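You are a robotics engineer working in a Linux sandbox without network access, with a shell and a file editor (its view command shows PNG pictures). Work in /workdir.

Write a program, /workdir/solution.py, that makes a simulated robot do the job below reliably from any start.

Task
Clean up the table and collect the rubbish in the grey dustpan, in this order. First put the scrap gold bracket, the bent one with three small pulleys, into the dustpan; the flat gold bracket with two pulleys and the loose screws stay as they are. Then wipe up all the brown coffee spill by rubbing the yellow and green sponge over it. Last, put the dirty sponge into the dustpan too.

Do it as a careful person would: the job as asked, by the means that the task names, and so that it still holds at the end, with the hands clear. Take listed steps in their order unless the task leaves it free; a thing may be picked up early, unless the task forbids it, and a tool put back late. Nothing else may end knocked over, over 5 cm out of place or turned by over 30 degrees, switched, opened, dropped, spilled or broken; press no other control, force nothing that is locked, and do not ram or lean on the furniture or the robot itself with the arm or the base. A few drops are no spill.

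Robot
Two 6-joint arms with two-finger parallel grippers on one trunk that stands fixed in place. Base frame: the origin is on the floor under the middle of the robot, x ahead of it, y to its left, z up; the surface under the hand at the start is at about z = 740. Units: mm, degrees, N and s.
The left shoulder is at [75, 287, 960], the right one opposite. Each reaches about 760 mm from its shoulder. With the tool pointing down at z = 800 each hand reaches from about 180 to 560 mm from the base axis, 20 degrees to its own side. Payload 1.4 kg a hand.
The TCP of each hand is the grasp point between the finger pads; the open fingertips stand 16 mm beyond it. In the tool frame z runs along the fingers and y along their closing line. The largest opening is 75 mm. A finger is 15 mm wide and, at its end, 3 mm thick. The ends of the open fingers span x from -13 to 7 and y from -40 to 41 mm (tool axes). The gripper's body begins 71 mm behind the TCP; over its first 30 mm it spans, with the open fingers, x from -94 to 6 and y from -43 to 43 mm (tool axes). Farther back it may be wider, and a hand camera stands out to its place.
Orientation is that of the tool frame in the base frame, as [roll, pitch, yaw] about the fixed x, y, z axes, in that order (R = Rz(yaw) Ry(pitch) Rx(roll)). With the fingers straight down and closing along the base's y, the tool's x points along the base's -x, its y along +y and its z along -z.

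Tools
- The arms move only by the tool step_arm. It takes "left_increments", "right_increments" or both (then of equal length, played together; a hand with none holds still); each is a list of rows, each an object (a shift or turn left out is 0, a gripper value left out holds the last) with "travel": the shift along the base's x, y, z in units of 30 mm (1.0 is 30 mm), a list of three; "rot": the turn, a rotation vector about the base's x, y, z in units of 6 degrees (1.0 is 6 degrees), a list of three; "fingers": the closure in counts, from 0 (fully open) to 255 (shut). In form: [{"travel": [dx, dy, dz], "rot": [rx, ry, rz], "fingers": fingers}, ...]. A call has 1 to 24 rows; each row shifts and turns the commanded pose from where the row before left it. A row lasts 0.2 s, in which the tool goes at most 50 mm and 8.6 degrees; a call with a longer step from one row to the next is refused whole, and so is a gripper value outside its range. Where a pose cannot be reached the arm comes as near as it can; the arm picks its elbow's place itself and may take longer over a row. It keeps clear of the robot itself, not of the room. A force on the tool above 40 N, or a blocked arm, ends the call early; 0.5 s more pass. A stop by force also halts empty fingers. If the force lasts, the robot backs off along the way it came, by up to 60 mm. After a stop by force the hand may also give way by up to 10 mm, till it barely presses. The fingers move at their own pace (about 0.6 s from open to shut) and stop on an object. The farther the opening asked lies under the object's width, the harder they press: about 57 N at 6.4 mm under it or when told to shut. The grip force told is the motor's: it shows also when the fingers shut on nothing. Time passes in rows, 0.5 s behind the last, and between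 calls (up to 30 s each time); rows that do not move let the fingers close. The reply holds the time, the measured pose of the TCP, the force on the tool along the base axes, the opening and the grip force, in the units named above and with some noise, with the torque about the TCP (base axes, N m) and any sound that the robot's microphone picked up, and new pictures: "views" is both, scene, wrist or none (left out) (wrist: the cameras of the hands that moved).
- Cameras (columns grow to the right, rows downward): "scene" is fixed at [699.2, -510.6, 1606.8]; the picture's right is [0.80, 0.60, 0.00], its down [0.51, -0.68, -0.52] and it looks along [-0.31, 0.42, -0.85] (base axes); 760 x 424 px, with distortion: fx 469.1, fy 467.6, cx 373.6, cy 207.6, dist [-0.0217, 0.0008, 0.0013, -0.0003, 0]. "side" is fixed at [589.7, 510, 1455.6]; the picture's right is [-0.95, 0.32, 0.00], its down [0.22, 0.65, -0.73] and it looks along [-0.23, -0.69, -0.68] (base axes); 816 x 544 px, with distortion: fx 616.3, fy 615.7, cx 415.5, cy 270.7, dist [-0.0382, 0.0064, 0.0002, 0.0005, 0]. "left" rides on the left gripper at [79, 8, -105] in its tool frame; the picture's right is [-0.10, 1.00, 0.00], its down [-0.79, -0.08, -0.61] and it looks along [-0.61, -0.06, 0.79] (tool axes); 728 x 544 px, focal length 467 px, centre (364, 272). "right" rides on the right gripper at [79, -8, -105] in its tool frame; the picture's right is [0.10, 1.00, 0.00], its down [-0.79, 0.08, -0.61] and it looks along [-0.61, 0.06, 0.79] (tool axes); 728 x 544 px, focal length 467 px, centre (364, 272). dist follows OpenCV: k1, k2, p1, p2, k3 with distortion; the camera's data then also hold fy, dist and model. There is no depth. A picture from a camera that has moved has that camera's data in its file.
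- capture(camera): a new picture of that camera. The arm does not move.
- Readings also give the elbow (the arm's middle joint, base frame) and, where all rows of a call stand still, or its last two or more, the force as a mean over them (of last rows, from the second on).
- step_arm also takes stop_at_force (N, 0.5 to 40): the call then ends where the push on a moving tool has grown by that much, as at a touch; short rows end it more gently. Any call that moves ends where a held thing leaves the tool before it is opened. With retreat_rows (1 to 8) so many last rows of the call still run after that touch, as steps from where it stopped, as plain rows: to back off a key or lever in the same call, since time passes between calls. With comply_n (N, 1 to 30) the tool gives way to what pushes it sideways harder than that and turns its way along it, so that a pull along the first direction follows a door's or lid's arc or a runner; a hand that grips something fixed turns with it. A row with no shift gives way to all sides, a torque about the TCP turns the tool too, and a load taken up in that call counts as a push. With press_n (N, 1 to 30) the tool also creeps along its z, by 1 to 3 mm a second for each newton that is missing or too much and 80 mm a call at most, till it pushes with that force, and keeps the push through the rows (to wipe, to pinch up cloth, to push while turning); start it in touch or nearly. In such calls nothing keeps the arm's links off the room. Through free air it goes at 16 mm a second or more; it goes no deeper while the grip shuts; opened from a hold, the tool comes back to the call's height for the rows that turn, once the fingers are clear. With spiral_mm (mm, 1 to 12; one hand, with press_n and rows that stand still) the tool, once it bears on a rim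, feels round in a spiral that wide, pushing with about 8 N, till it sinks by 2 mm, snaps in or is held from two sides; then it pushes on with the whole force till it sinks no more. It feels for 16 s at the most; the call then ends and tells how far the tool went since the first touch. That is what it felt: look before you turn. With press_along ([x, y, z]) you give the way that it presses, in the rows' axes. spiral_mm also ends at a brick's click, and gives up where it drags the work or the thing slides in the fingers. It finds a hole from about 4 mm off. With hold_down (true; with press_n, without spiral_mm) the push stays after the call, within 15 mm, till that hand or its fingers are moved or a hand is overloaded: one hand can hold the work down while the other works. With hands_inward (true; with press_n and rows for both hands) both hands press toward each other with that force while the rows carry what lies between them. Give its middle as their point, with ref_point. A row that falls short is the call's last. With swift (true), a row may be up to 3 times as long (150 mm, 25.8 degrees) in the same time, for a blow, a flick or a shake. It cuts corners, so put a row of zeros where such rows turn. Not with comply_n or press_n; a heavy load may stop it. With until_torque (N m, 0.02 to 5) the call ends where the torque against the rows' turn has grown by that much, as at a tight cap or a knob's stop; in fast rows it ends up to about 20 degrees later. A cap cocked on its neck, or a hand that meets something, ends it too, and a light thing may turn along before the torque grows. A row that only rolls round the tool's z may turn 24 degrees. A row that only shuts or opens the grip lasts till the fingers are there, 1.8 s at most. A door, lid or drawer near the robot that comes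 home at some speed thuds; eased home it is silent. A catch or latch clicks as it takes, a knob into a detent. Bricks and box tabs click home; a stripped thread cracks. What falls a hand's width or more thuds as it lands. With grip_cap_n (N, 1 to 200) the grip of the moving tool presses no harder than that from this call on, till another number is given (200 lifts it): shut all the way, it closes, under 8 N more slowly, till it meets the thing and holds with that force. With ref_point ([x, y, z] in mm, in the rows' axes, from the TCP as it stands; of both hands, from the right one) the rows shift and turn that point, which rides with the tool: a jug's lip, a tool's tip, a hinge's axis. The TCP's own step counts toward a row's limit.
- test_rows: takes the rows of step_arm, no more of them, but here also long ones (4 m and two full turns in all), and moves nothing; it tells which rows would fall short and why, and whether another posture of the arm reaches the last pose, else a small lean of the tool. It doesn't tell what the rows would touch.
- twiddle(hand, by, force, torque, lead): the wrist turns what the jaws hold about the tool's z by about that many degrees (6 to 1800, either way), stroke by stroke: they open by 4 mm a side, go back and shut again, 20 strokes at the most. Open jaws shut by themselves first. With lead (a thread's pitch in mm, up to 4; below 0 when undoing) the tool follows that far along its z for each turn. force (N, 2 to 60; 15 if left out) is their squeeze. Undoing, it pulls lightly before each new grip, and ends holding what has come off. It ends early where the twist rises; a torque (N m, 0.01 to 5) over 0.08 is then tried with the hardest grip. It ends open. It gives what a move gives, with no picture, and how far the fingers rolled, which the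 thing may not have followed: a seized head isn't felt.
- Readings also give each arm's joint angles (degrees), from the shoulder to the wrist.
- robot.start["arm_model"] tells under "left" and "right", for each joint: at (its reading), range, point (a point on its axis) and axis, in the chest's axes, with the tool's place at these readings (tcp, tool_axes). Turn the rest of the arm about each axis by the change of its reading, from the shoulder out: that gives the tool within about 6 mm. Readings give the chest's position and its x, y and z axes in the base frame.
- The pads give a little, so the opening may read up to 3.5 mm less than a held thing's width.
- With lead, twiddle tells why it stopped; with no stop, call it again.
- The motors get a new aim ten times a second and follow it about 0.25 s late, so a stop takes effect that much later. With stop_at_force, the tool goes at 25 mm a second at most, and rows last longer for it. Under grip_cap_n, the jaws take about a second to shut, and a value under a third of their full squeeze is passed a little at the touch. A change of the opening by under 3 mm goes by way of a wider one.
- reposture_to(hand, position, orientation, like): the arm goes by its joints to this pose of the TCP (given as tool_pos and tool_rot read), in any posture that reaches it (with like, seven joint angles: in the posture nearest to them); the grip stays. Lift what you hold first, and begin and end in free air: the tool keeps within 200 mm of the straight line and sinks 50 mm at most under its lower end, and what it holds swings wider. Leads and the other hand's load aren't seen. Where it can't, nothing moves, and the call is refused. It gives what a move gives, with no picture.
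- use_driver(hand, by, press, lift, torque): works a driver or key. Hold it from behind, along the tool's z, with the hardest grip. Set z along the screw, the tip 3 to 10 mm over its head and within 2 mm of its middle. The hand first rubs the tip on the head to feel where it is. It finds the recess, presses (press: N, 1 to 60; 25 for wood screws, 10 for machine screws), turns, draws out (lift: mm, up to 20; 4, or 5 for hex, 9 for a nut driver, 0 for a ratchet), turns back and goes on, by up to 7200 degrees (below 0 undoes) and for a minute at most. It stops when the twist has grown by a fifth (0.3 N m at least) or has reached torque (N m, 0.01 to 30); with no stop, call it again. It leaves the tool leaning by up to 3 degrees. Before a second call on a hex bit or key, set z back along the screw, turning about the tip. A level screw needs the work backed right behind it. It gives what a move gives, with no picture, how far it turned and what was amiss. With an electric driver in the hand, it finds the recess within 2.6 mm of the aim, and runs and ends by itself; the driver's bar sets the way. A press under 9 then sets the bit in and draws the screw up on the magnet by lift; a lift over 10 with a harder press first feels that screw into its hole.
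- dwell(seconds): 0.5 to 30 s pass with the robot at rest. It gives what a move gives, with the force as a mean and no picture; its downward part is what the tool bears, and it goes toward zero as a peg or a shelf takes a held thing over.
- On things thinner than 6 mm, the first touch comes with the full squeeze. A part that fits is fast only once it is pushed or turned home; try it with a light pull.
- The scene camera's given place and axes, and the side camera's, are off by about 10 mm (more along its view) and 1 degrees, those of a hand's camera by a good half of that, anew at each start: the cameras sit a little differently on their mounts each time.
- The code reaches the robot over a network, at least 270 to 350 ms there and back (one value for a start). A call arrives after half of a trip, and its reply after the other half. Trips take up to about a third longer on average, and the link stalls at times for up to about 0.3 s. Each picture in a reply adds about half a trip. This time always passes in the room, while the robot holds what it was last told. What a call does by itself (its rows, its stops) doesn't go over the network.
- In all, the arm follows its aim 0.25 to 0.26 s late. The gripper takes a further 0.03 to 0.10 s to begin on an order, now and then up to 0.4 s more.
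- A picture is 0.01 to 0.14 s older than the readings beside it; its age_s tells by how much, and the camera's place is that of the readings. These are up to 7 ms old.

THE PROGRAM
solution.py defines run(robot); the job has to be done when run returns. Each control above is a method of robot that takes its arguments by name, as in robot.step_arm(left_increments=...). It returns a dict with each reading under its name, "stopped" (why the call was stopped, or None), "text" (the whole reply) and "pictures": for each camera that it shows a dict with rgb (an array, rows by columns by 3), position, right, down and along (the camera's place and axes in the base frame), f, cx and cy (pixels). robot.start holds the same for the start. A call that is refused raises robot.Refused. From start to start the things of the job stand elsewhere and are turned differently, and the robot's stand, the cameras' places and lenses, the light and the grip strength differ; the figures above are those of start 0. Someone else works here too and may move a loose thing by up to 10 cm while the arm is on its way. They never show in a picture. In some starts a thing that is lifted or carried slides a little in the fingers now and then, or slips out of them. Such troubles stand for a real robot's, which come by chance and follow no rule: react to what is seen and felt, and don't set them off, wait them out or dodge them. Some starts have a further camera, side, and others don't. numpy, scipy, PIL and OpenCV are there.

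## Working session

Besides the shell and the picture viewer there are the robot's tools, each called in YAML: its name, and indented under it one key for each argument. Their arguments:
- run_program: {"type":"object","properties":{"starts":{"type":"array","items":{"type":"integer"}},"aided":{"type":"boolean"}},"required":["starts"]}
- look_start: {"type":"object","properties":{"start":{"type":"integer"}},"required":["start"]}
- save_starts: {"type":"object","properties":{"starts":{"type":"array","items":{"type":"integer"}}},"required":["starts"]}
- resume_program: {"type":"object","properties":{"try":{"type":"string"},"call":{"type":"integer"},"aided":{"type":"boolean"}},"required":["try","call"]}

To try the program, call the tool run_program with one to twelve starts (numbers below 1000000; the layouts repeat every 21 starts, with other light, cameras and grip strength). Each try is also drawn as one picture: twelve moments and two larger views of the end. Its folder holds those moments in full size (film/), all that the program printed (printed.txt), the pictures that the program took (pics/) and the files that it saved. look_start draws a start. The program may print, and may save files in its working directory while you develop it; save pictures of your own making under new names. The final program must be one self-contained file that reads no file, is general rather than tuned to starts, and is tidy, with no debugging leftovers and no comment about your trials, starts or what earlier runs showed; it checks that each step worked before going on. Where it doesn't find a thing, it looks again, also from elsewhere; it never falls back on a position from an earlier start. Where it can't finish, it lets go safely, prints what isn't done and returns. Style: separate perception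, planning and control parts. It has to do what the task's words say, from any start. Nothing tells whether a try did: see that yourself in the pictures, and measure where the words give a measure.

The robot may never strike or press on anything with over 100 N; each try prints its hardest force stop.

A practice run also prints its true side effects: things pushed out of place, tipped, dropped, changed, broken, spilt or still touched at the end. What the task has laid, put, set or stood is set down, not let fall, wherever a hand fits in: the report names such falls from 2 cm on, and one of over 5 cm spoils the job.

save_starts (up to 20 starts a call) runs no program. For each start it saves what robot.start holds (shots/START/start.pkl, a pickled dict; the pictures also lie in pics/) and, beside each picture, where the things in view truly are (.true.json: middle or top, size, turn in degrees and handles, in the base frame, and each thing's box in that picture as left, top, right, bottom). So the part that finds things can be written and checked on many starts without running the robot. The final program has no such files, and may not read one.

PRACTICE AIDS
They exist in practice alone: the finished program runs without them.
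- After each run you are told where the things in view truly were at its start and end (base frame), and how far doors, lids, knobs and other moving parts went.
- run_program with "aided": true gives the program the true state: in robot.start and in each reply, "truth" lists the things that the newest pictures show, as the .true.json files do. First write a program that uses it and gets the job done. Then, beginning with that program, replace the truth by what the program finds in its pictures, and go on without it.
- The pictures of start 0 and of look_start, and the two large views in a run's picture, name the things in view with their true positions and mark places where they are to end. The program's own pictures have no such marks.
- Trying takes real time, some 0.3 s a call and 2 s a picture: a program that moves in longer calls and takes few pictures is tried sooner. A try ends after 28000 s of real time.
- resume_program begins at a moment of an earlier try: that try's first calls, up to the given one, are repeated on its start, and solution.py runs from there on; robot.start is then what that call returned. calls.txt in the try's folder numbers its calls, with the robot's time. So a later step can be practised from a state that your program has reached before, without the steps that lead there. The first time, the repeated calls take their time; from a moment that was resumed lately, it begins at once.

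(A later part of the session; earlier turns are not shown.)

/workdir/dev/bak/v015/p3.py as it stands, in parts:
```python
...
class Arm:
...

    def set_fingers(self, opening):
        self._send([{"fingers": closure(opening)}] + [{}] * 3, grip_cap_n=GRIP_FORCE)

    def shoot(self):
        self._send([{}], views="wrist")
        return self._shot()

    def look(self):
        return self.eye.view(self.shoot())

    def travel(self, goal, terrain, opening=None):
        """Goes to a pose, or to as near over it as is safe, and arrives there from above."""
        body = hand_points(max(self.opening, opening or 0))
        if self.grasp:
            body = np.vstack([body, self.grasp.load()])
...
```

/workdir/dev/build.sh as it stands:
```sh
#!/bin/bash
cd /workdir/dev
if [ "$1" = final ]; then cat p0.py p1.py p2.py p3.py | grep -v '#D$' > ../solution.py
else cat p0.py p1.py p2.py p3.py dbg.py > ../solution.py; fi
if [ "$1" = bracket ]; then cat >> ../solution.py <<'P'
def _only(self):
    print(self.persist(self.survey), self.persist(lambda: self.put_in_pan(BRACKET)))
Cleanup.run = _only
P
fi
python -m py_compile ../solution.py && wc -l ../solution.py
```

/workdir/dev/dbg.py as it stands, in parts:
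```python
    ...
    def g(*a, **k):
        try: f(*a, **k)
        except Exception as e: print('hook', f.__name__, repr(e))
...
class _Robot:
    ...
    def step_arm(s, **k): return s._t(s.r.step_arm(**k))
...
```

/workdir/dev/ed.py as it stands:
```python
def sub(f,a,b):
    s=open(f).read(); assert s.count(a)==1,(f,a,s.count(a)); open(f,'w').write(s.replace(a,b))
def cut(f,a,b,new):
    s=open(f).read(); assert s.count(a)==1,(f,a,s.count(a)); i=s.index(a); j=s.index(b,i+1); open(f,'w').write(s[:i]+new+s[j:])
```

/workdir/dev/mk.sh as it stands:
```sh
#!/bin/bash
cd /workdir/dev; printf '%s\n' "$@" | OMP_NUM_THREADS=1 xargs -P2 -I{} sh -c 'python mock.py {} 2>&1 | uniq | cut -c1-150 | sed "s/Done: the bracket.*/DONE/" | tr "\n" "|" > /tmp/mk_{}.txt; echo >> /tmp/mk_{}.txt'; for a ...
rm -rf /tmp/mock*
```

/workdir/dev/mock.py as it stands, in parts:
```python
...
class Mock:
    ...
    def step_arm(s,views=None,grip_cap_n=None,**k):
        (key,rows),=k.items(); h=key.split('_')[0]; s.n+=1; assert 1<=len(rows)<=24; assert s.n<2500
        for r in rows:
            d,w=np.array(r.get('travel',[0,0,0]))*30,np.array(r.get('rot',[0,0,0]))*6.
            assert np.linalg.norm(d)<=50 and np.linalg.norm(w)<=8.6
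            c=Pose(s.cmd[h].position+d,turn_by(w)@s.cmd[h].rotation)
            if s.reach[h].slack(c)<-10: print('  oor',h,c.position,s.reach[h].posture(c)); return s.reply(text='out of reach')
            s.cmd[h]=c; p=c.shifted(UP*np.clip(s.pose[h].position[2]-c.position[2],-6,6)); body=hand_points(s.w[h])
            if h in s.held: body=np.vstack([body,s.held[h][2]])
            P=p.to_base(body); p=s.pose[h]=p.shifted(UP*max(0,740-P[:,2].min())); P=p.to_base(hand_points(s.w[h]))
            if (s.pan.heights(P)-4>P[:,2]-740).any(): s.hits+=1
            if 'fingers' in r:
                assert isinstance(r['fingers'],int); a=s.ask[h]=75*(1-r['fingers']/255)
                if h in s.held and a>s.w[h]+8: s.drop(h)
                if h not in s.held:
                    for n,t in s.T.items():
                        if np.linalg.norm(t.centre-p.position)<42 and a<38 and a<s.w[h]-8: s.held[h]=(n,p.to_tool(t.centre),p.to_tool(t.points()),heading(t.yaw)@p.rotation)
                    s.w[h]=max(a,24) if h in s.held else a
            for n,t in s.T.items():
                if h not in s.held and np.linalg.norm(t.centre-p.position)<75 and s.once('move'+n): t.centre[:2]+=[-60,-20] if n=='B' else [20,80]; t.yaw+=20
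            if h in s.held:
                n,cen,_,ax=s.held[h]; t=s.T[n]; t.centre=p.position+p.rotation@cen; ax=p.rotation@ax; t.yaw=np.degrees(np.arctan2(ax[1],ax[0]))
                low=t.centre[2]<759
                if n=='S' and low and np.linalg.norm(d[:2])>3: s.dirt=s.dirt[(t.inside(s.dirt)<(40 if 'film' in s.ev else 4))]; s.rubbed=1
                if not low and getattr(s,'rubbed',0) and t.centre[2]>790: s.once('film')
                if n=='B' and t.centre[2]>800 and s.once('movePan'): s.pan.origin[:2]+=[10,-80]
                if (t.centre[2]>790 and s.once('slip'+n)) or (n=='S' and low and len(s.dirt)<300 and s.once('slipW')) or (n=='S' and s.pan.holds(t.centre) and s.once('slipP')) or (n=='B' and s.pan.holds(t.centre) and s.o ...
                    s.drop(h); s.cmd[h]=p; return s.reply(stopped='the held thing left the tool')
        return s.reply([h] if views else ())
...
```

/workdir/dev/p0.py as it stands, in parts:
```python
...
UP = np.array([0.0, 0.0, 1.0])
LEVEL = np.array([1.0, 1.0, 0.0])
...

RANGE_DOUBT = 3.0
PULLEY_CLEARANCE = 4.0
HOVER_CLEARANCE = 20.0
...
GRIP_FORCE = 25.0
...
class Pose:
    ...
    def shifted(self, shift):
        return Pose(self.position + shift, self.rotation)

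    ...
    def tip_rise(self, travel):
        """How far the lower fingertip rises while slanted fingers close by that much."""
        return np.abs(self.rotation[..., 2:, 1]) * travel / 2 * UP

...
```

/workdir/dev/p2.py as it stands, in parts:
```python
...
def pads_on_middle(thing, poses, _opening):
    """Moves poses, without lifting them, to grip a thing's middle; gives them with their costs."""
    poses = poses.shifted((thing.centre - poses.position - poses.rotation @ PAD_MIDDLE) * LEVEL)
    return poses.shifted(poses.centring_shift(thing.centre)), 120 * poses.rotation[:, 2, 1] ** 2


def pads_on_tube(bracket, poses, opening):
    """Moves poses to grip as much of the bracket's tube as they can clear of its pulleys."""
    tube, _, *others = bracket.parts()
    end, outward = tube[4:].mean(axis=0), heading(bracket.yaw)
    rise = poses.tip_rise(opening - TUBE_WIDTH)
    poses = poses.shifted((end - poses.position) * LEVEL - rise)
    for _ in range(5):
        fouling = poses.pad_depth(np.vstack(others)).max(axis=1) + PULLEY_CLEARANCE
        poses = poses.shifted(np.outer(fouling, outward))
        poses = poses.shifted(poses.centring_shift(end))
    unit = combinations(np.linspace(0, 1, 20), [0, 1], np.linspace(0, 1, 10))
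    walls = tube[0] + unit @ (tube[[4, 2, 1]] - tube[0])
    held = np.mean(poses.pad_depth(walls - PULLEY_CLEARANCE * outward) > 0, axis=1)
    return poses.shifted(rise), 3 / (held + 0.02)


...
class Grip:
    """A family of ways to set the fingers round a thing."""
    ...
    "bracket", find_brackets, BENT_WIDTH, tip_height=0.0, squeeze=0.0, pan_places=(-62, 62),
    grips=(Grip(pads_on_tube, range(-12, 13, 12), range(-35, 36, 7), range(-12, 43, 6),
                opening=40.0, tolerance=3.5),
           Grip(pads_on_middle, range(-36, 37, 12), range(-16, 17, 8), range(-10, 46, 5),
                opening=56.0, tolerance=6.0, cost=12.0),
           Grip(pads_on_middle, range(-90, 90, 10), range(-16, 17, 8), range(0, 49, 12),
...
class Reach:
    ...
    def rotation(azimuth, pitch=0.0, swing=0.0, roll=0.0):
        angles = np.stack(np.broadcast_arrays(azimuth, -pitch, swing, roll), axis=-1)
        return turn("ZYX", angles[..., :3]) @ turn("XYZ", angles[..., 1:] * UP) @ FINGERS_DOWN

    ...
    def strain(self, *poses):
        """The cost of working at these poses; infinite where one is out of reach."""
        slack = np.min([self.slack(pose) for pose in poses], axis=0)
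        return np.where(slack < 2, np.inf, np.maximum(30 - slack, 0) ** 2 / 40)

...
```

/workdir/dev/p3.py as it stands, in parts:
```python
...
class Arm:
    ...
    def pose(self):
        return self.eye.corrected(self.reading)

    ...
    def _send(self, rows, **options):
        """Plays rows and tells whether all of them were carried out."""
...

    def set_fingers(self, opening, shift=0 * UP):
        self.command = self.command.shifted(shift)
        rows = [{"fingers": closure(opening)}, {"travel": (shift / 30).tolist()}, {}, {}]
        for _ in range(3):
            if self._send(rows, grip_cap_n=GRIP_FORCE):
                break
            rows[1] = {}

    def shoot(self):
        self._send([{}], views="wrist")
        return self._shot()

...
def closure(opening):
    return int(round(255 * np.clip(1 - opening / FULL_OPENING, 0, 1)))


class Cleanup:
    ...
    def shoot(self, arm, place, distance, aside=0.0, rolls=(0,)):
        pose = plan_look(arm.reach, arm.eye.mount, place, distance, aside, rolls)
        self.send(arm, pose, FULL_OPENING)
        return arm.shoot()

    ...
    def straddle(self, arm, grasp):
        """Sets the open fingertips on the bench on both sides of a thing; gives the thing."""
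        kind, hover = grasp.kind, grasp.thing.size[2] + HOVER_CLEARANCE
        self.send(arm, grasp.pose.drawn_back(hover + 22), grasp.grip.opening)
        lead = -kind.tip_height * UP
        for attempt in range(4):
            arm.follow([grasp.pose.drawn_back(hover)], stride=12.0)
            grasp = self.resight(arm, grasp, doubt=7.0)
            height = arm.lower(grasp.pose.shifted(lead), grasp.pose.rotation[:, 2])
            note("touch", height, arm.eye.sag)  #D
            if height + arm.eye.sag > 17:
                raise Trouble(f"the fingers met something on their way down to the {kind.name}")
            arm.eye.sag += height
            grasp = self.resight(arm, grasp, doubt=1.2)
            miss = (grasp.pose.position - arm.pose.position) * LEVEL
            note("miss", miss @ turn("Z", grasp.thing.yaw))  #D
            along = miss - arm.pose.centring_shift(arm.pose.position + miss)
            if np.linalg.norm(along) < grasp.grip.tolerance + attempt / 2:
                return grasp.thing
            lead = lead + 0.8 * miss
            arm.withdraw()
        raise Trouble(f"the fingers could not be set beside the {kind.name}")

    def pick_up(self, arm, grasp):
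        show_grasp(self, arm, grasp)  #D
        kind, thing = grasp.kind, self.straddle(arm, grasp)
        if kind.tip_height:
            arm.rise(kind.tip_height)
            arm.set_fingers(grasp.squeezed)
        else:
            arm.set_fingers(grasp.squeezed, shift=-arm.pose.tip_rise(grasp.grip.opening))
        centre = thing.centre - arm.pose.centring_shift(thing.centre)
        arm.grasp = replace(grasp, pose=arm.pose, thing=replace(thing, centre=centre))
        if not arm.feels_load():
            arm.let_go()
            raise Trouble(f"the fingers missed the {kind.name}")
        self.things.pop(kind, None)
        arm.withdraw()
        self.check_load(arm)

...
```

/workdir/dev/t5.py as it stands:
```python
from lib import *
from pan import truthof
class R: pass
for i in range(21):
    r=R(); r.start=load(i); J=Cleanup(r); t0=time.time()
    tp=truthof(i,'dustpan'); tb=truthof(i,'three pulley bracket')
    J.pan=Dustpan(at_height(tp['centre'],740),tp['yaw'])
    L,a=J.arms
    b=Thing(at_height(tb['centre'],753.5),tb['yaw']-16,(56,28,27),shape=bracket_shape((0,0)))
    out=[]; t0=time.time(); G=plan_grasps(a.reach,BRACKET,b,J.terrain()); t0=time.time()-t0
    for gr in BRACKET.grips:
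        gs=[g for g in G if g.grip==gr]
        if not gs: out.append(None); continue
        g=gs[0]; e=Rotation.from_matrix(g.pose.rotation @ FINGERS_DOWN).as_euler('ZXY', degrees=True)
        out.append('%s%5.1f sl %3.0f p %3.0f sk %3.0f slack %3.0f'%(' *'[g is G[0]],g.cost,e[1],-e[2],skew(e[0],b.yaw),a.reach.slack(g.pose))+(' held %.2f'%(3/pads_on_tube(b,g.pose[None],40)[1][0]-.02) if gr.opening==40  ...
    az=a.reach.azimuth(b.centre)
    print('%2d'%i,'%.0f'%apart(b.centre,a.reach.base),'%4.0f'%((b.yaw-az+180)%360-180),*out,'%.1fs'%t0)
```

View /workdir/dev/pics/a.png

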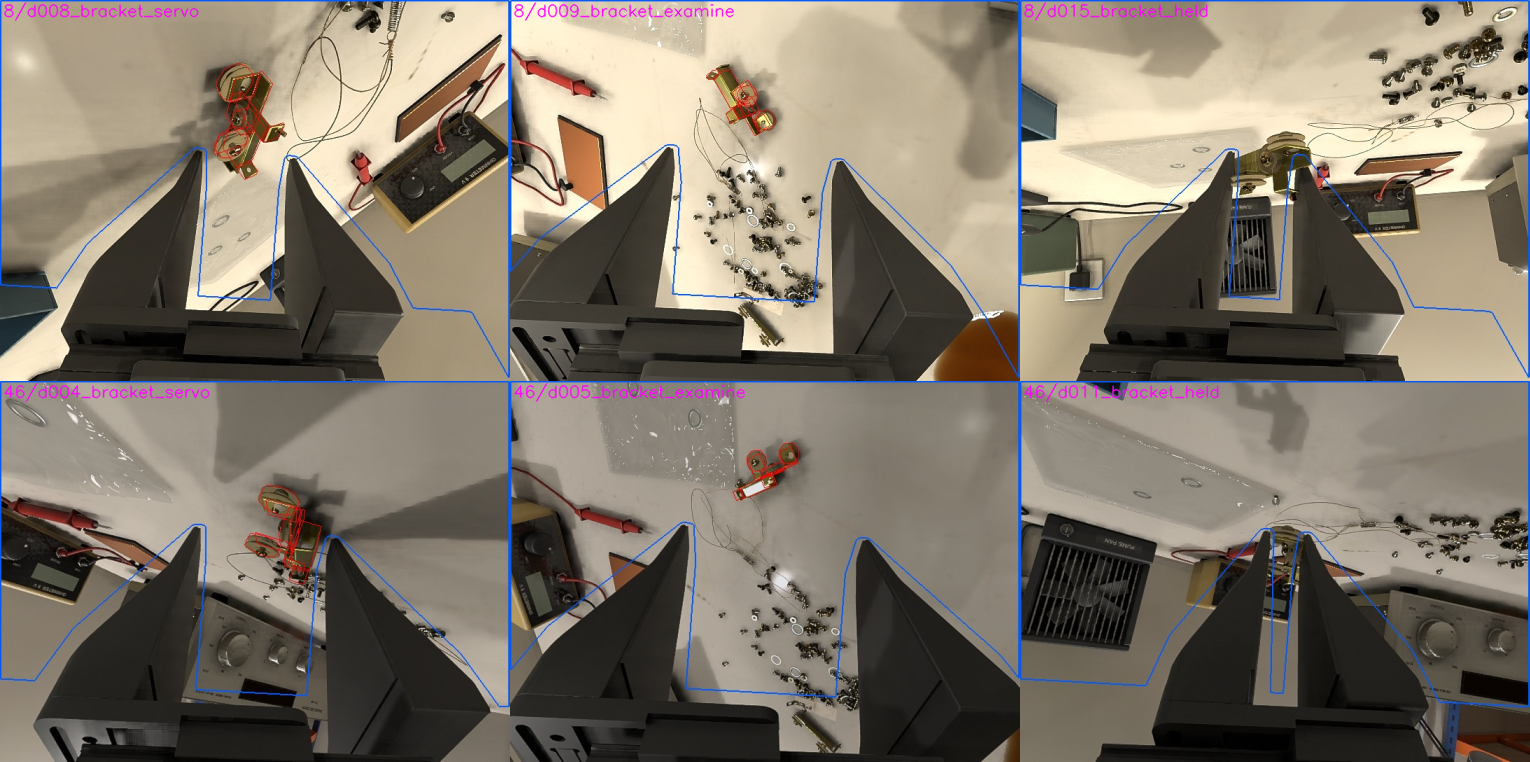

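```bash
cd /workdir/dev && sed -n 64,68p ../runs/018_start8/calls.txt | cut -c1-200; sed -n 40,43p ../runs/018_start46/calls.txt | cut -c1-200; cat > ../solution.py <<'E'
import numpy as np
from scipy.spatial.transform import Rotation
def run(robot):
    r=robot.start
    def P(tag,r): print(tag,r['t'],r['right_tool_pos'],r['right_width'],r['right_grip_force'],r['stopped'] if 'stopped' in r else '',[(t['centre'],t['yaw']) for t in r.get('truth') or [] if t['name'].startswith('three')])
    P('start',r); w=r['right_width']; R=Rotation.from_euler('xyz',r['right_tool_rot'],degrees=True).as_matrix()
    n=int(w/5); sink=abs(R[2,1])*w/2
    rows=[{'travel':[0,0,-sink/n/30],'fingers':int(255*(1-w*(1-i/n)/75))} for i in range(n)]+[{'fingers':255},{},{}]
    del rows[0]['fingers']
    r=robot.step_arm(right_increments=rows,grip_cap_n=25,views='wrist'); P('closed',r)
    r=robot.step_arm(right_increments=[{'travel':[-.1,0,.45],'fingers':255}]*5,views='wrist'); P('lifted',r)
E
```

```text
64 108.2 s step_arm
65 112.1 s step_arm
66 114.8 s step_arm
67 117.5 s step_arm
68 117.8 s capture
40 69.6 s step_arm
41 73.6 s step_arm
42 74.7 s reposture_to
43 76.3 s step_arm
```

resume_program:
  try: "018_start8"
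  call: 64
  aided: true

```text
start 8: the program ran to its end; ended at 114 s after 2 calls; force stops 0; side effects: dust sponge was laid on the spill, not wiped over it; picture: runs/019_start8/film.png
truly, at the start (base frame, mm): three pulley bracket middle [677.0, -112.0, 753.0], turned -44.0 degrees; dustpan middle [445.0, -232.0, 772.0], turned -90.0 degrees; sponge middle [432.0, 188.0, 756.0]; dial cord pulley middle [620.0, 122.0, 749.0], turned to -0.0 degrees (shut 0.0, open 360.0); snapped dial cord middle [647.0, -46.0, 751.0]; dial cord pulley middle [669.0, -116.0, 756.0], turned to 0.0 degrees (shut 0.0, open 360.0); dial cord pulley middle [663.0, -96.0, 744.0], turned to 1.7 degrees (shut 0.0, open 360.0); two pulley bracket middle [630.0, 110.0, 746.0], turned -90.0 degrees
truly, at the end (base frame, mm): three pulley bracket middle [684.0, -101.0, 753.0], turned -28.0 degrees; dustpan middle [445.0, -232.0, 772.0], turned -90.0 degrees; sponge middle [432.0, 188.0, 756.0]; dial cord pulley middle [678.0, -106.0, 756.0], turned to 18.5 degrees (shut 0.0, open 360.0); dial cord pulley middle [680.0, -97.0, 747.0], turned to -23.4 degrees (shut 0.0, open 360.0); snapped dial cord middle [692.0, -78.0, 764.0]; dial cord pulley middle [666.0, -89.0, 744.0], turned to 11.9 degrees (shut 0.0, open 360.0); dial cord spring middle [679.0, -41.0, 759.0], turned -54.0 degrees; 6 mm pan head screw middle [672.0, -48.0, 742.0], turned 72.0 degrees; snapped dial cord middle [675.0, -34.0, 755.0]; 6 mm pan head screw middle [681.0, -40.0, 742.0], turned 58.0 degrees; 8 mm pan head screw middle [694.0, -40.0, 742.0], turned -18.0 degrees; 6 mm pan head screw middle [701.0, -36.0, 742.0], turned -92.0 degrees; bagged pot washer middle [772.0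, -172.0, 741.0], turned -90.0 degrees; 12.8 mm crowned washer middle [664.0, -4.0, 740.0], turned -56.0 degrees; 6 mm pan head screw middle [748.0, 12.0, 742.0], turned 132.0 degrees
truly, parts that move: dial cord pulley turns from 0 (shut) to 360 (open) degrees: -0 at the start, -0 to -0 on the way, -0 at the end; dial cord pulley turns from 0 (shut) to 360 (open) degrees: 0 at the start, 0 to 0 on the way, 0 at the end; dial cord pulley turns from 0 (shut) to 360 (open) degrees: 1.7 at the start, 1.7 to 1.7 on the way, 1.7 at the end; dial cord pulley turns from 0 (shut) to 360 (open) degrees: -0 at the start, -0 to -0 on the way, -0 at the end; dial cord pulley turns from 0 (shut) to 360 (open) degrees: -0 at the start, -0 to -0 on the way, -0 at the end; dial cord pulley turns from 0 (shut) to 360 (open) degrees: -0 at the start, -0 to -0 on the way, -0 at the end; receiver volume knob turns from 0 (shut) to 270 (open) degrees: 0 at the start, 0 to 0 on the way, 0 at the end; receiver band knob turns from 0 (shut) to 120 (open) degrees: 0 at the start, 0 to 0 on the way, 0 at the end
start 108.2 [685.4, -120.1, 771.5] 40.0 0.1 None [([679.0, -111.0, 753.0], -27.0)]
closed 111.5 [693.1, -115.8, 771.3] 0.2 28.1 None [([689.0, -105.0, 753.0], -23.0)]
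lifted 113.6 [665.8, -119.3, 808.2] 0.2 27.9 None [([684.0, -101.0, 753.0], -28.0)]
```

resume_program:
  try: "018_start46"
  call: 40
  aided: true

```text
start 46: the program ran to its end; ended at 77 s after 2 calls; force stops 0; side effects: pulley bracket corner is still touched; dust sponge was laid on the spill, not wiped over it; picture: runs/020_start46/film.png
truly, at the start (base frame, mm): three pulley bracket middle [671.0, -167.0, 753.0], turned 95.0 degrees; dustpan middle [425.0, -386.0, 772.0], turned 91.0 degrees; sponge middle [406.0, 97.0, 756.0]; 5 mm pan head screw middle [592.0, -11.0, 742.0], turned 93.0 degrees; 7 mm pan head screw middle [592.0, -23.0, 742.0], turned -39.0 degrees; sorting tray middle [628.0, -385.0, 750.0], turned -90.0 degrees; 5 mm pan head screw middle [599.0, -10.0, 742.0], turned 68.0 degrees; 7 mm pan head screw middle [598.0, -22.0, 742.0], turned -36.0 degrees; 8 mm pan head screw middle [606.0, 3.0, 746.0], turned 52.0 degrees; snapped dial cord middle [647.0, -96.0, 751.0]; 12.2 mm crowned washer middle [607.0, 2.0, 743.0], turned -19.0 degrees; 5 mm pan head screw middle [620.0, -55.0, 742.0], turned 107.0 degrees; 5 mm pan head screw middle [603.0, -19.0, 742.0], turned 174.0 degrees; 7 mm pan head screw middle [604.0, -14.0, 742.0], turned 114.0 degrees; 5 mm pan head screw middle [604.0, -26.0, 742.0], turned 119.0 degrees; split washer middle [629.0, -66.0, 740.0], turned -28.0 degrees
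truly, at the end (base frame, mm): three pulley bracket middle [661.0, -184.0, 802.0], turned 81.0 degrees; dustpan middle [425.0, -386.0, 772.0], turned 91.0 degrees; sponge middle [406.0, 97.0, 756.0]; dial cord pulley middle [668.0, -187.0, 807.0], turned to 901.7 degrees (shut 0.0, open 360.0); dial cord pulley middle [660.0, -190.0, 796.0], turned to -0.6 degrees (shut 0.0, open 360.0); dial cord pulley middle [658.0, -206.0, 795.0], turned to -1.0 degrees (shut 0.0, open 360.0); 6 mm pan head screw middle [683.0, -124.0, 742.0], turned 102.0 degrees; snapped dial cord middle [670.0, -104.0, 751.0]; 6 mm pan head screw middle [672.0, -98.0, 742.0], turned 72.0 degrees; 8 mm pan head screw middle [692.0, -104.0, 742.0], turned -72.0 degrees; 6 mm pan head screw middle [668.0, -93.0, 742.0], turned 88.0 degrees; 5 mm pan head screw middle [660.0, -89.0, 742.0], turned 15.0 degrees; 6 mm pan head screw middle [681.0, -90.0, 742.0], turned 58.0 degrees; 5 mm pan head screw middle [664.0, -84.0, 742.0], turned 73.0 degrees; 5 mm pan head screw middle [636.0, -87.0, 742.0], turned -81.0 degrees; 5 mm pan head screw middle [658.0, -81.0, 742.0], turned -23.0 degrees
truly, parts that move: dial cord pulley turns from 0 (shut) to 360 (open) degrees: -0 at the start, -0 to -0 on the way, -0 at the end; dial cord pulley turns from 0 (shut) to 360 (open) degrees: -0 at the start, -0 to -0 on the way, -0 at the end; dial cord pulley turns from 0 (shut) to 360 (open) degrees: -0 at the start, -0 to -0 on the way, -0 at the end; dial cord pulley turns from 0 (shut) to 360 (open) degrees: 0 at the start, 0 to 0 on the way, 0 at the end; dial cord pulley turns from 0 (shut) to 360 (open) degrees: 901.7 at the start, 901.7 to 901.7 on the way, 901.7 at the end; dial cord pulley turns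 from 0 (shut) to 360 (open) degrees: -0.6 at the start, -0.6 to -0.6 on the way, -0.6 at the end; dial cord pulley turns from 0 (shut) to 360 (open) degrees: -1 at the start, -1 to -1 on the way, -1 at the end; dial cord pulley turns from 0 (shut) to 360 (open) degrees: 901.7 at the start, 901.7 to 901.7 on the way, 901.7 at the end
start 69.6 [673.1, -171.9, 764.9] 55.9 0.1 None [([671.0, -167.0, 753.0], 95.0)]
closed 74.3 [676.3, -168.2, 762.6] 8.2 38.1 None [([682.0, -181.0, 756.0], 81.0)]
lifted 76.3 [655.7, -170.5, 809.6] 8.2 37.7 None [([661.0, -184.0, 802.0], 81.0)]
```

```bash
cd /workdir/dev && python - <<'E'
from ed import *
cut('p3.py','    def set_fingers','    def shoot(self):','''    def set_fingers(self, opening):
        for _ in range(3):
            if self._send([{"fingers": closure(opening)}, {}, {}, {}], grip_cap_n=GRIP_FORCE):
                break

    def pinch(self, opening):
        """Closes the fingers bit by bit from that opening, with their lower tip on the bench."""
        sink = -self.pose.tip_rise(PINCH_STEP)
        rows = [{"travel": (sink / 30).tolist(), "fingers": closure(width)}
                for width in np.arange(opening, 0, -PINCH_STEP)]
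        self.command = self.command.shifted(len(rows) * sink)
        self._send(rows, grip_cap_n=GRIP_FORCE)

''')
sub('p3.py','''            arm.set_fingers(grasp.squeezed)
        else:
            arm.set_fingers(grasp.squeezed, shift=-arm.pose.tip_rise(grasp.grip.opening))
''','''        else:
            arm.pinch(grasp.grip.opening)
        arm.set_fingers(grasp.squeezed)
''')
sub('p3.py','''        lead = -kind.tip_height * UP
''','''        lead = -kind.tip_height * UP if kind.tip_height else -SKID * grasp.pose.rotation[:, 2] * LEVEL
''')
sub('p0.py','''RANGE_DOUBT = 3.0
''','''# Leaning fingers skid outward on the bench by this much times the sine of their lean.
SKID = 13.0
PINCH_STEP = 5.0
RANGE_DOUBT = 3.0
''')
sub('p2.py','3 / (held + 0.02)','0.2 / (held + 0.02) ** 3')
sub('t5.py','3/pads_on_tube(b,g.pose[None],40)[1][0]-.02','(.2/pads_on_tube(b,g.pose[None],40)[1][0])**(1/3)-.02')
E
python t5.py | cut -c1-110; python c2.py 012_start0 012_start18 012_start3 012_start8 012_start9 015_start43 015_start44 015_start46 015_start47 | cut -c1-110
```

```text
 0 641 -105 * 26.1 sl  35 p   0 sk   0 slack  36 held 0.28 |   43.6 sl -16 p  45 sk -24 slack  26 |   77.7 sl 
 1 624  100 * 18.1 sl -21 p  -6 sk  12 slack  23 held 0.32 |   36.5 sl   8 p  45 sk  36 slack  30 |   70.4 sl 
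 2 579  168   21.5 sl   0 p  24 sk  12 slack  39 held 0.21 | * 16.6 sl   0 p  30 sk   0 slack  36 |   52.2 sl 
 3 579  179   21.5 sl   0 p  24 sk  12 slack  37 held 0.21 | * 16.6 sl   0 p  30 sk   0 slack  38 |   52.2 sl 
 4 625   67 * 23.1 sl -28 p  12 sk  12 slack  23 held 0.30 |   33.3 sl   0 p  45 sk -36 slack  28 |   66.8 sl 
 5 585   80 * 13.7 sl -21 p  -0 sk  12 slack  36 held 0.35 |   28.1 sl  -8 p  35 sk -24 slack  30 |   61.4 sl 
 6 562   32   17.4 sl -14 p  24 sk  12 slack  39 held 0.26 | * 16.6 sl   0 p  30 sk   0 slack  41 |   50.9 sl 
 7 537   97 *  6.3 sl  -7 p  -0 sk   0 slack  35 held 0.32 |   15.9 sl  -8 p   0 sk   0 slack  29 |   48.9 sl 
 8 645  -77   47.1 sl  35 p  18 sk  12 slack  18 held 0.20 | * 44.3 sl   8 p  45 sk  36 slack  13 |   72.9 sl 
 9 554 -145   21.8 sl   0 p  24 sk  12 slack  29 held 0.21 | * 15.3 sl   0 p  25 sk   0 slack  29 |   48.9 sl 
10 589  129   23.1 sl  21 p  12 sk  12 slack  28 held 0.23 | * 22.0 sl   8 p  35 sk   0 slack  32 |   55.5 sl 
11 522  164   16.9 sl   0 p  12 sk  12 slack  46 held 0.23 | * 12.8 sl   0 p  15 sk   0 slack  30 |   47.6 sl 
12 595 -119 * 15.6 sl  21 p  -0 sk  12 slack  34 held 0.31 |   25.4 sl  -8 p  35 sk -12 slack  28 |   58.3 sl 
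13 567   62 * 14.1 sl -14 p  18 sk  -0 slack  30 held 0.25 |   19.9 sl  -8 p  30 sk   0 slack  32 |   54.1 sl 
14 565 -108 * 14.5 sl  14 p   6 sk  12 slack  23 held 0.29 |   22.4 sl  -8 p  25 sk -12 slack  26 |   56.1 sl 
15 532 -156   18.1 sl   0 p  12 sk  12 slack  26 held 0.23 | * 13.6 sl   0 p  20 sk   0 slack  39 |   47.6 sl 
16 575    5   22.0 sl -14 p  30 sk  12 slack  31 held 0.24 | * 17.6 sl   0 p  30 sk   0 slack  41 |   54.1 sl 
17 573  -17   28.2 sl   0 p  30 sk  12 slack  17 held 0.23 | * 17.6 sl   0 p  30 sk   0 slack  39 |   52.4 sl 
18 649  -64   60.9 sl  35 p  24 sk  12 slack  12 held 0.17 | * 38.2 sl   8 p  45 sk  36 slack  22 |   70.5 sl 
19 555   48 * 14.0 sl -14 p  18 sk  -0 slack  34 held 0.25 |   16.8 sl   0 p  30 sk   0 slack  30 |   50.9 sl 
20 612    1   46.8 sl -28 p  36 sk  12 slack  24 held 0.23 | * 27.2 sl   0 p  40 sk -24 slack  34 |   59.4 sl 
012_start0 [53.4 30.5 27. ] cost 27.3 skew 0 [35.  0.] open 40.0 [26, 42, 77] flip False [  10.8   34.3   -7.3
012_start18 [67.  32.4 27. ] cost 52.7 skew 24 [ 16. -45.] open 56.0 [85, 42, 73] flip False [ 15.1  44.3 -18.
012_start3 [55.7 28.8 27. ] cost 23.8 skew 12 [  0. -24.] open 40.0 [22, 33, 62] flip True [10.7 23.5  4.8 11.
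012_start8 [62.5 33.  27. ] cost 47.3 skew 12 [ 35. -18.] open 40.0 [46, 46, 74] flip False [ 12.5  38.8  -1.1
012_start9 [56.5 31.2 27. ] cost 24.4 skew 0 [ -8. -25.] open 56.0 [24, 17, 51] flip True [17.1 24.9  8.3 35.6
015_start43 [54.8 32.6 27. ] cost 21.5 skew 0 [-28.  -6.] open 40.0 [20, 38, 81] flip False [14.2 27.1  9.5 96
015_start44 [55.  28.8 27. ] cost 23.6 skew 12 [  0. -24.] open 40.0 [22, 17, 52] flip True [27.7 24.   0.2  0
015_start46 [58.3 33.5 27. ] cost 42.1 skew 12 [-28. -18.] open 40.0 [41, 38, 73] flip False [14.7 31.1 11.3 7
015_start47 [54.5 31.8 27. ] cost 15.0 skew 12 [-21.   0.] open 40.0 [14, 28, 63] flip False [15.6 20.9 -2.4 8
```

```bash
cd /workdir/dev && python - <<'E'
from ed import *
sub('p2.py','Grip(pads_on_tube, range(-12, 13, 12),','Grip(pads_on_tube, range(1),')
E
python c2.py 012_start0 012_start18 012_start3 012_start8 012_start9 015_start43 015_start44 015_start46 015_start47 | cut -c1-110; ./build.sh bracket && ./mk.sh 4 8
```

```text
012_start0 [53.4 30.5 27. ] cost 27.3 skew 0 [35.  0.] open 40.0 [26, 42, 77] flip False [  10.8   34.3   -7.3
012_start18 [67.  32.4 27. ] cost 52.7 skew 24 [ 16. -45.] open 56.0 [268, 42, 73] flip False [ 15.1  44.3 -18
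012_start3 [55.7 28.8 27. ] cost 25.8 skew 0 [  0. -24.] open 40.0 [24, 33, 62] flip True [11.4 24.  -0.3 -0.7
012_start8 [62.5 33.  27. ] cost 47.3 skew 0 [35. -6.] open 40.0 [46, 46, 74] flip False [ 10.9  35.2   4.  -7
012_start9 [56.5 31.2 27. ] cost 24.4 skew 0 [ -8. -25.] open 56.0 [24, 17, 51] flip True [17.1 24.9  8.3 35.6
015_start43 [54.8 32.6 27. ] cost 21.5 skew 0 [-28.  -6.] open 40.0 [20, 38, 81] flip False [14.2 27.1  9.5 96
015_start44 [55.  28.8 27. ] cost 24.0 skew 0 [  0. -30.] open 56.0 [24, 17, 52] flip True [ 29.3  29.3  -6.5 
015_start46 [58.3 33.5 27. ] cost 42.7 skew -12 [-16. -40.] open 56.0 [44, 38, 73] flip False [ 7.9 34.7 26.5 
015_start47 [54.5 31.8 27. ] cost 15.4 skew 0 [-21.  -6.] open 40.0 [14, 28, 63] flip False [15.1 21.8 -0.7 73
1677 ../solution.py
== 4|TROUBLE the fingers missed the bracket|None the fingers missed the bracket|  calls 216 dirt 1153 {'B': ([ 215., -250.]), 'S': ([483.,  11.])} fall 0 panhits 0 unused set() 15s|
== 8|TROUBLE the fingers missed the bracket|None the fingers missed the bracket|  calls 191 dirt 1135 {'B': ([-120.,  232.]), 'S': ([-420.,  -13.])} fall 0 panhits 0 unused set() 13s|
```

```bash
cd /workdir/dev && python - <<'E'
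from ed import *
sub('mock.py','a<38 and a<s.w[h]-8','a<38 and a<s.w[h]-2')
sub('p2.py','tolerance=6.0, cost=12.0','tolerance=6.0, cost=6.0')
sub('p2.py','120 * poses.rotation','200 * poses.rotation')
sub('p2.py','np.maximum(30 - slack, 0) ** 2 / 40','np.maximum(30 - slack, 0) ** 2 / 25')
E
python c2.py 012_start0 012_start18 012_start3 012_start8 012_start9 015_start43 015_start44 015_start46 015_start47 | cut -c1-140; ./build.sh bracket && ./mk.sh 4 8
```

```text
012_start0 [53.4 30.5 27. ] cost 27.3 skew 0 [35.  0.] open 40.0 [26, 43, 83] flip False [  10.8   34.3   -7.3 -100.5] slack 42 0.4s
012_start18 [67.  32.4 27. ] cost 52.2 skew 36 [  8. -45.] open 56.0 [276, 41, 74] flip False [ 14.9  43.7 -14.6 -26. ] slack 15 0.3s
012_start3 [55.7 28.8 27. ] cost 25.8 skew 0 [  0. -24.] open 40.0 [24, 29, 63] flip True [11.4 24.  -0.3 -0.7] slack 35 0.3s
012_start8 [62.5 33.  27. ] cost 55.4 skew 0 [35. -6.] open 40.0 [54, 46, 74] flip False [ 10.9  35.2   4.  -75.8] slack 8 0.3s
012_start9 [56.5 31.2 27. ] cost 19.6 skew 0 [  0. -30.] open 56.0 [24, 11, 52] flip True [13.9 24.2 18.2 34.8] slack 38 0.7s
015_start43 [54.8 32.6 27. ] cost 21.5 skew 0 [-28.  -6.] open 40.0 [20, 35, 85] flip False [14.2 27.1  9.5 96.7] slack 33 0.3s
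015_start44 [55.  28.8 27. ] cost 18.0 skew 0 [  0. -30.] open 56.0 [24, 11, 52] flip True [ 29.3  29.3  -6.5 -11.4] slack 33 0.5s
015_start46 [58.3 33.5 27. ] cost 43.4 skew -12 [-16. -40.] open 56.0 [44, 38, 77] flip False [ 7.9 34.7 26.5 56.8] slack 25 0.4s
015_start47 [54.5 31.8 27. ] cost 15.5 skew 0 [-21.  -6.] open 40.0 [14, 24, 66] flip False [15.1 21.8 -0.7 73. ] slack 30 0.3s
1677 ../solution.py
== 4|None None|  calls 78 dirt 1153 {'B': ([69., 51.]), 'S': ([483.,  11.])} fall {'B': 68} panhits 0 unused set() 4s|
== 8|None None|  calls 77 dirt 1135 {'B': ([ 50., -58.]), 'S': ([-420.,  -13.])} fall {'B': 5} panhits 7 unused set() 5s|
```

```bash
cd /workdir/dev && sed -i "s/.any(): s.hits+=1/.any(): s.hits+=1; note('PANHIT',p.position,hand_points(s.w[h])[np.argmax(s.pan.heights(P)-P[:,2])],(s.pan.heights(P)+740-P[:,2]).max())/" mock.py && python mock.py 4 >/dev/null; grep -v '^# pan' /tmp/mock*/trace.txt | tail -42 | cut -c1-190; rm -rf /tmp/mock*; python mock.py 8 > /dev/null; grep -E 'PANHIT|plan' /tmp/mock*/trace.txt | cut -c1-200; rm -rf /tmp/mock*
```

```text
45 r t 0 n 3 p [ 636. -159.  804.] e [0. 0. 6.] [-0. -0.  0.] f [0. 0. 0.] w 40.0 0.0 sl 51  
46 r t 0 n 2 p [ 642. -156.  792.] e [0. 0. 6.] [-0. -0.  0.] f [0. 0. 0.] w 40.0 0.0 sl 45  
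47 r t 0 n 2 p [ 647. -154.  784.] e [0. 0. 6.] [-0. -0.  0.] f [0. 0. 0.] w 40.0 0.0 sl 41  
48 r t 0 n 1 p [ 650. -152.  778.] e [0. 0. 6.] [-0. -0.  0.] f [0. 0. 0.] w 40.0 0.0 sl 37  
49 r t 0 n 1 p [ 654. -151.  772.] e [0. 0. 6.] [-0. -0.  0.] f [0. 0. 0.] w 40.0 0.0 sl 34  
50 r t 0 n 1 p [ 656. -149.  766.] e [0. 0. 6.] [-0. -0.  0.] f [0. 0. 0.] w 40.0 0.0 sl 31  
51 r t 0 n 1 p [ 656. -149.  766.] e [ 0.  0. 12.] [-0. -0.  0.] f [0. 0. 0.] w 40.0 0.0 sl 31  
52 r t 0 n 1 p [ 656. -149.  766.] e [ 0.  0. 18.] [-0. -0.  0.] f [0. 0. 0.] w 40.0 0.0 sl 31  
53 r t 0 n 1 p [ 656. -149.  766.] e [0. 0. 9.] [-0. -0.  0.] f [0. 0. 0.] w 40.0 0.0 sl 31  
# touch -0.9 0.91
54 r t 0 n 1 p [ 656. -149.  766.] e [0. 0. 9.] [-0. -0.  0.] f [0. 0. 0.] w 40.0 0.0 sl 31  
# check bracket servo (array([ 669., -170.,  755.]), 79, array([57., 34., 27.]), True)
# offset [0. 1. 0.] 0.05
# miss [ 1. -1.  0.]
55 r t 0 n 8 p [ 656. -149.  767.] e [ 0.  0. 19.] [-0. -0.  0.] f [0. 0. 0.] w 35.0 10.0 sl 31  
56 r t 0 n 4 p [ 656. -149.  767.] e [ 0.  0. 19.] [-0. -0.  0.] f [0. 0. 0.] w 35.0 10.0 sl 31  
57 r t 0 n 7 p [ 642. -156.  814.] e [ 0.  0. -6.] [-0. -0.  0.] f [0. 0. 0.] w 35.0 10.0 sl 41  
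58 r t 0 n 1 p [ 642. -156.  814.] e [ 0.  0. -6.] [-0. -0.  0.] f [0. 0. 0.] w 35.0 10.0 sl 41  
# check bracket held 0.32 w 35.0 None
# plan right bracket open 40.0 cost 2.74 at [ 373. -354.  766.] posture [ -3. -20. -27. -68.] zxy [-71. -28. -18.] thing yaw -70.9 slack 86.35
59 r t 0 n 24 p [ 427. -315.  820.] e [ 0.  0. -1.] [-0.  0.  0.] f [0. 0. 0.] w 35.0 10.0 sl 71  
60 r t 0 n 4 p [ 373. -354.  820.] e [0. 0. 6.] [-0. -0.  0.] f [0. 0. 0.] w 35.0 10.0 sl 63  
61 r t 0 n 1 p [ 373. -354.  820.] e [0. 0. 6.] [-0. -0.  0.] f [0. 0. 0.] w 35.0 10.0 sl 63  
# check bracket held 0.32 w 35.0 None
63 r t 0 n 2 p [ 373. -354.  805.] e [0. 0. 6.] [-0. -0.  0.] f [0. 0. 0.] w 35.0 10.0 sl 70  
64 r t 0 n 2 p [ 373. -354.  792.] e [0. 0. 6.] [-0. -0.  0.] f [0. 0. 0.] w 35.0 10.0 sl 77  
65 r t 0 n 2 p [ 373. -354.  784.] e [0. 0. 6.] [-0. -0.  0.] f [0. 0. 0.] w 35.0 10.0 sl 81  
66 r t 0 n 1 p [ 373. -354.  778.] e [0. 0. 6.] [-0. -0.  0.] f [0. 0. 0.] w 35.0 10.0 sl 84  
67 r t 0 n 1 p [ 373. -354.  772.] e [0. 0. 6.] [-0. -0.  0.] f [0. 0. 0.] w 35.0 10.0 sl 87  
68 r t 0 n 1 p [ 373. -354.  767.] e [0. 0. 7.] [-0. -0.  0.] f [0. 0. 0.] w 35.0 10.0 sl 90  
69 r t 0 n 1 p [ 373. -354.  767.] e [ 0.  0. 13.] [-0. -0.  0.] f [0. 0. 0.] w 35.0 10.0 sl 92  
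70 r t 0 n 1 p [ 373. -354.  767.] e [ 0.  0. 19.] [-0. -0.  0.] f [0. 0. 0.] w 35.0 10.0 sl 95  
71 r t 0 n 1 p [ 373. -354.  767.] e [ 0.  0. 10.] [-0. -0.  0.] f [0. 0. 0.] w 35.0 10.0 sl 91  
# set down 0.03
72 r t 0 n 2 p [ 373. -354.  767.] e [ 0.  0. -3.] [-0. -0.  0.] f [0. 0. 0.] w 35.0 10.0 sl 85  
73 r t 0 n 1 p [ 373. -354.  768.] e [ 0.  0. -6.] [-0. -0.  0.] f [0. 0. 0.] w 35.0 10.0 sl 83  
74 r t 0 n 1 p [ 373. -354.  772.] e [ 0.  0. -6.] [-0. -0.  0.] f [0. 0. 0.] w 35.0 10.0 sl 81  
75 r t 0 n 4 p [ 373. -354.  772.] e [ 0.  0. -6.] [-0. -0.  0.] f [0. 0. 0.] w 35.0 10.0 sl 81  
76 r t 0 n 6 p [ 394. -326.  835.] e [ 0.  0. -6.] [-0.  0.  0.] f [0. 0. 0.] w 35.0 10.0 sl 32  
78 r t 0 n 12 p [ 392. -337.  869.] e [ 0.  0. -6.] [ 0. -0.  0.] f [0. 0. 0.] w 75.0 0.0 sl 11  
79 r t 0 n 1 p [ 392. -337.  869.] e [ 0.  0. -6.] [ 0. -0.  0.] f [0. 0. 0.] w 75.0 0.0 sl 11  
# check bracket examine (array([ 372., -317.,  754.]), -71, array([59., 30., 27.]), True)
# plan right bracket open 56.0 cost 54.33 at [ 670. -109.  760.] posture [ 22.  39. -26. -40.] zxy [-24.   8. -45.] thing yaw -60.15 slack 13.62
# plan right bracket open 56.0 cost 14.08 at [ 376. -276.  760.] posture [ 15.  35. -31. -47.] zxy [-39.   8. -45.] thing yaw -74.98 slack 61.76
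# PANHIT [ 376. -276.  760.] [  8. -38. -33.] 7.82
# PANHIT [ 376. -276.  760.] [  8. -38. -33.] 7.82
# PANHIT [ 376. -276.  760.] [  8. -38. -33.] 7.82
# PANHIT [ 376. -276.  760.] [  8. -38. -33.] 7.82
# PANHIT [ 376. -276.  760.] [  8. -38. -33.] 7.82
# PANHIT [ 376. -276.  760.] [  8. -38. -33.] 7.82
# PANHIT [ 376. -276.  761.] [  8. -38. -33.] 6.82
```

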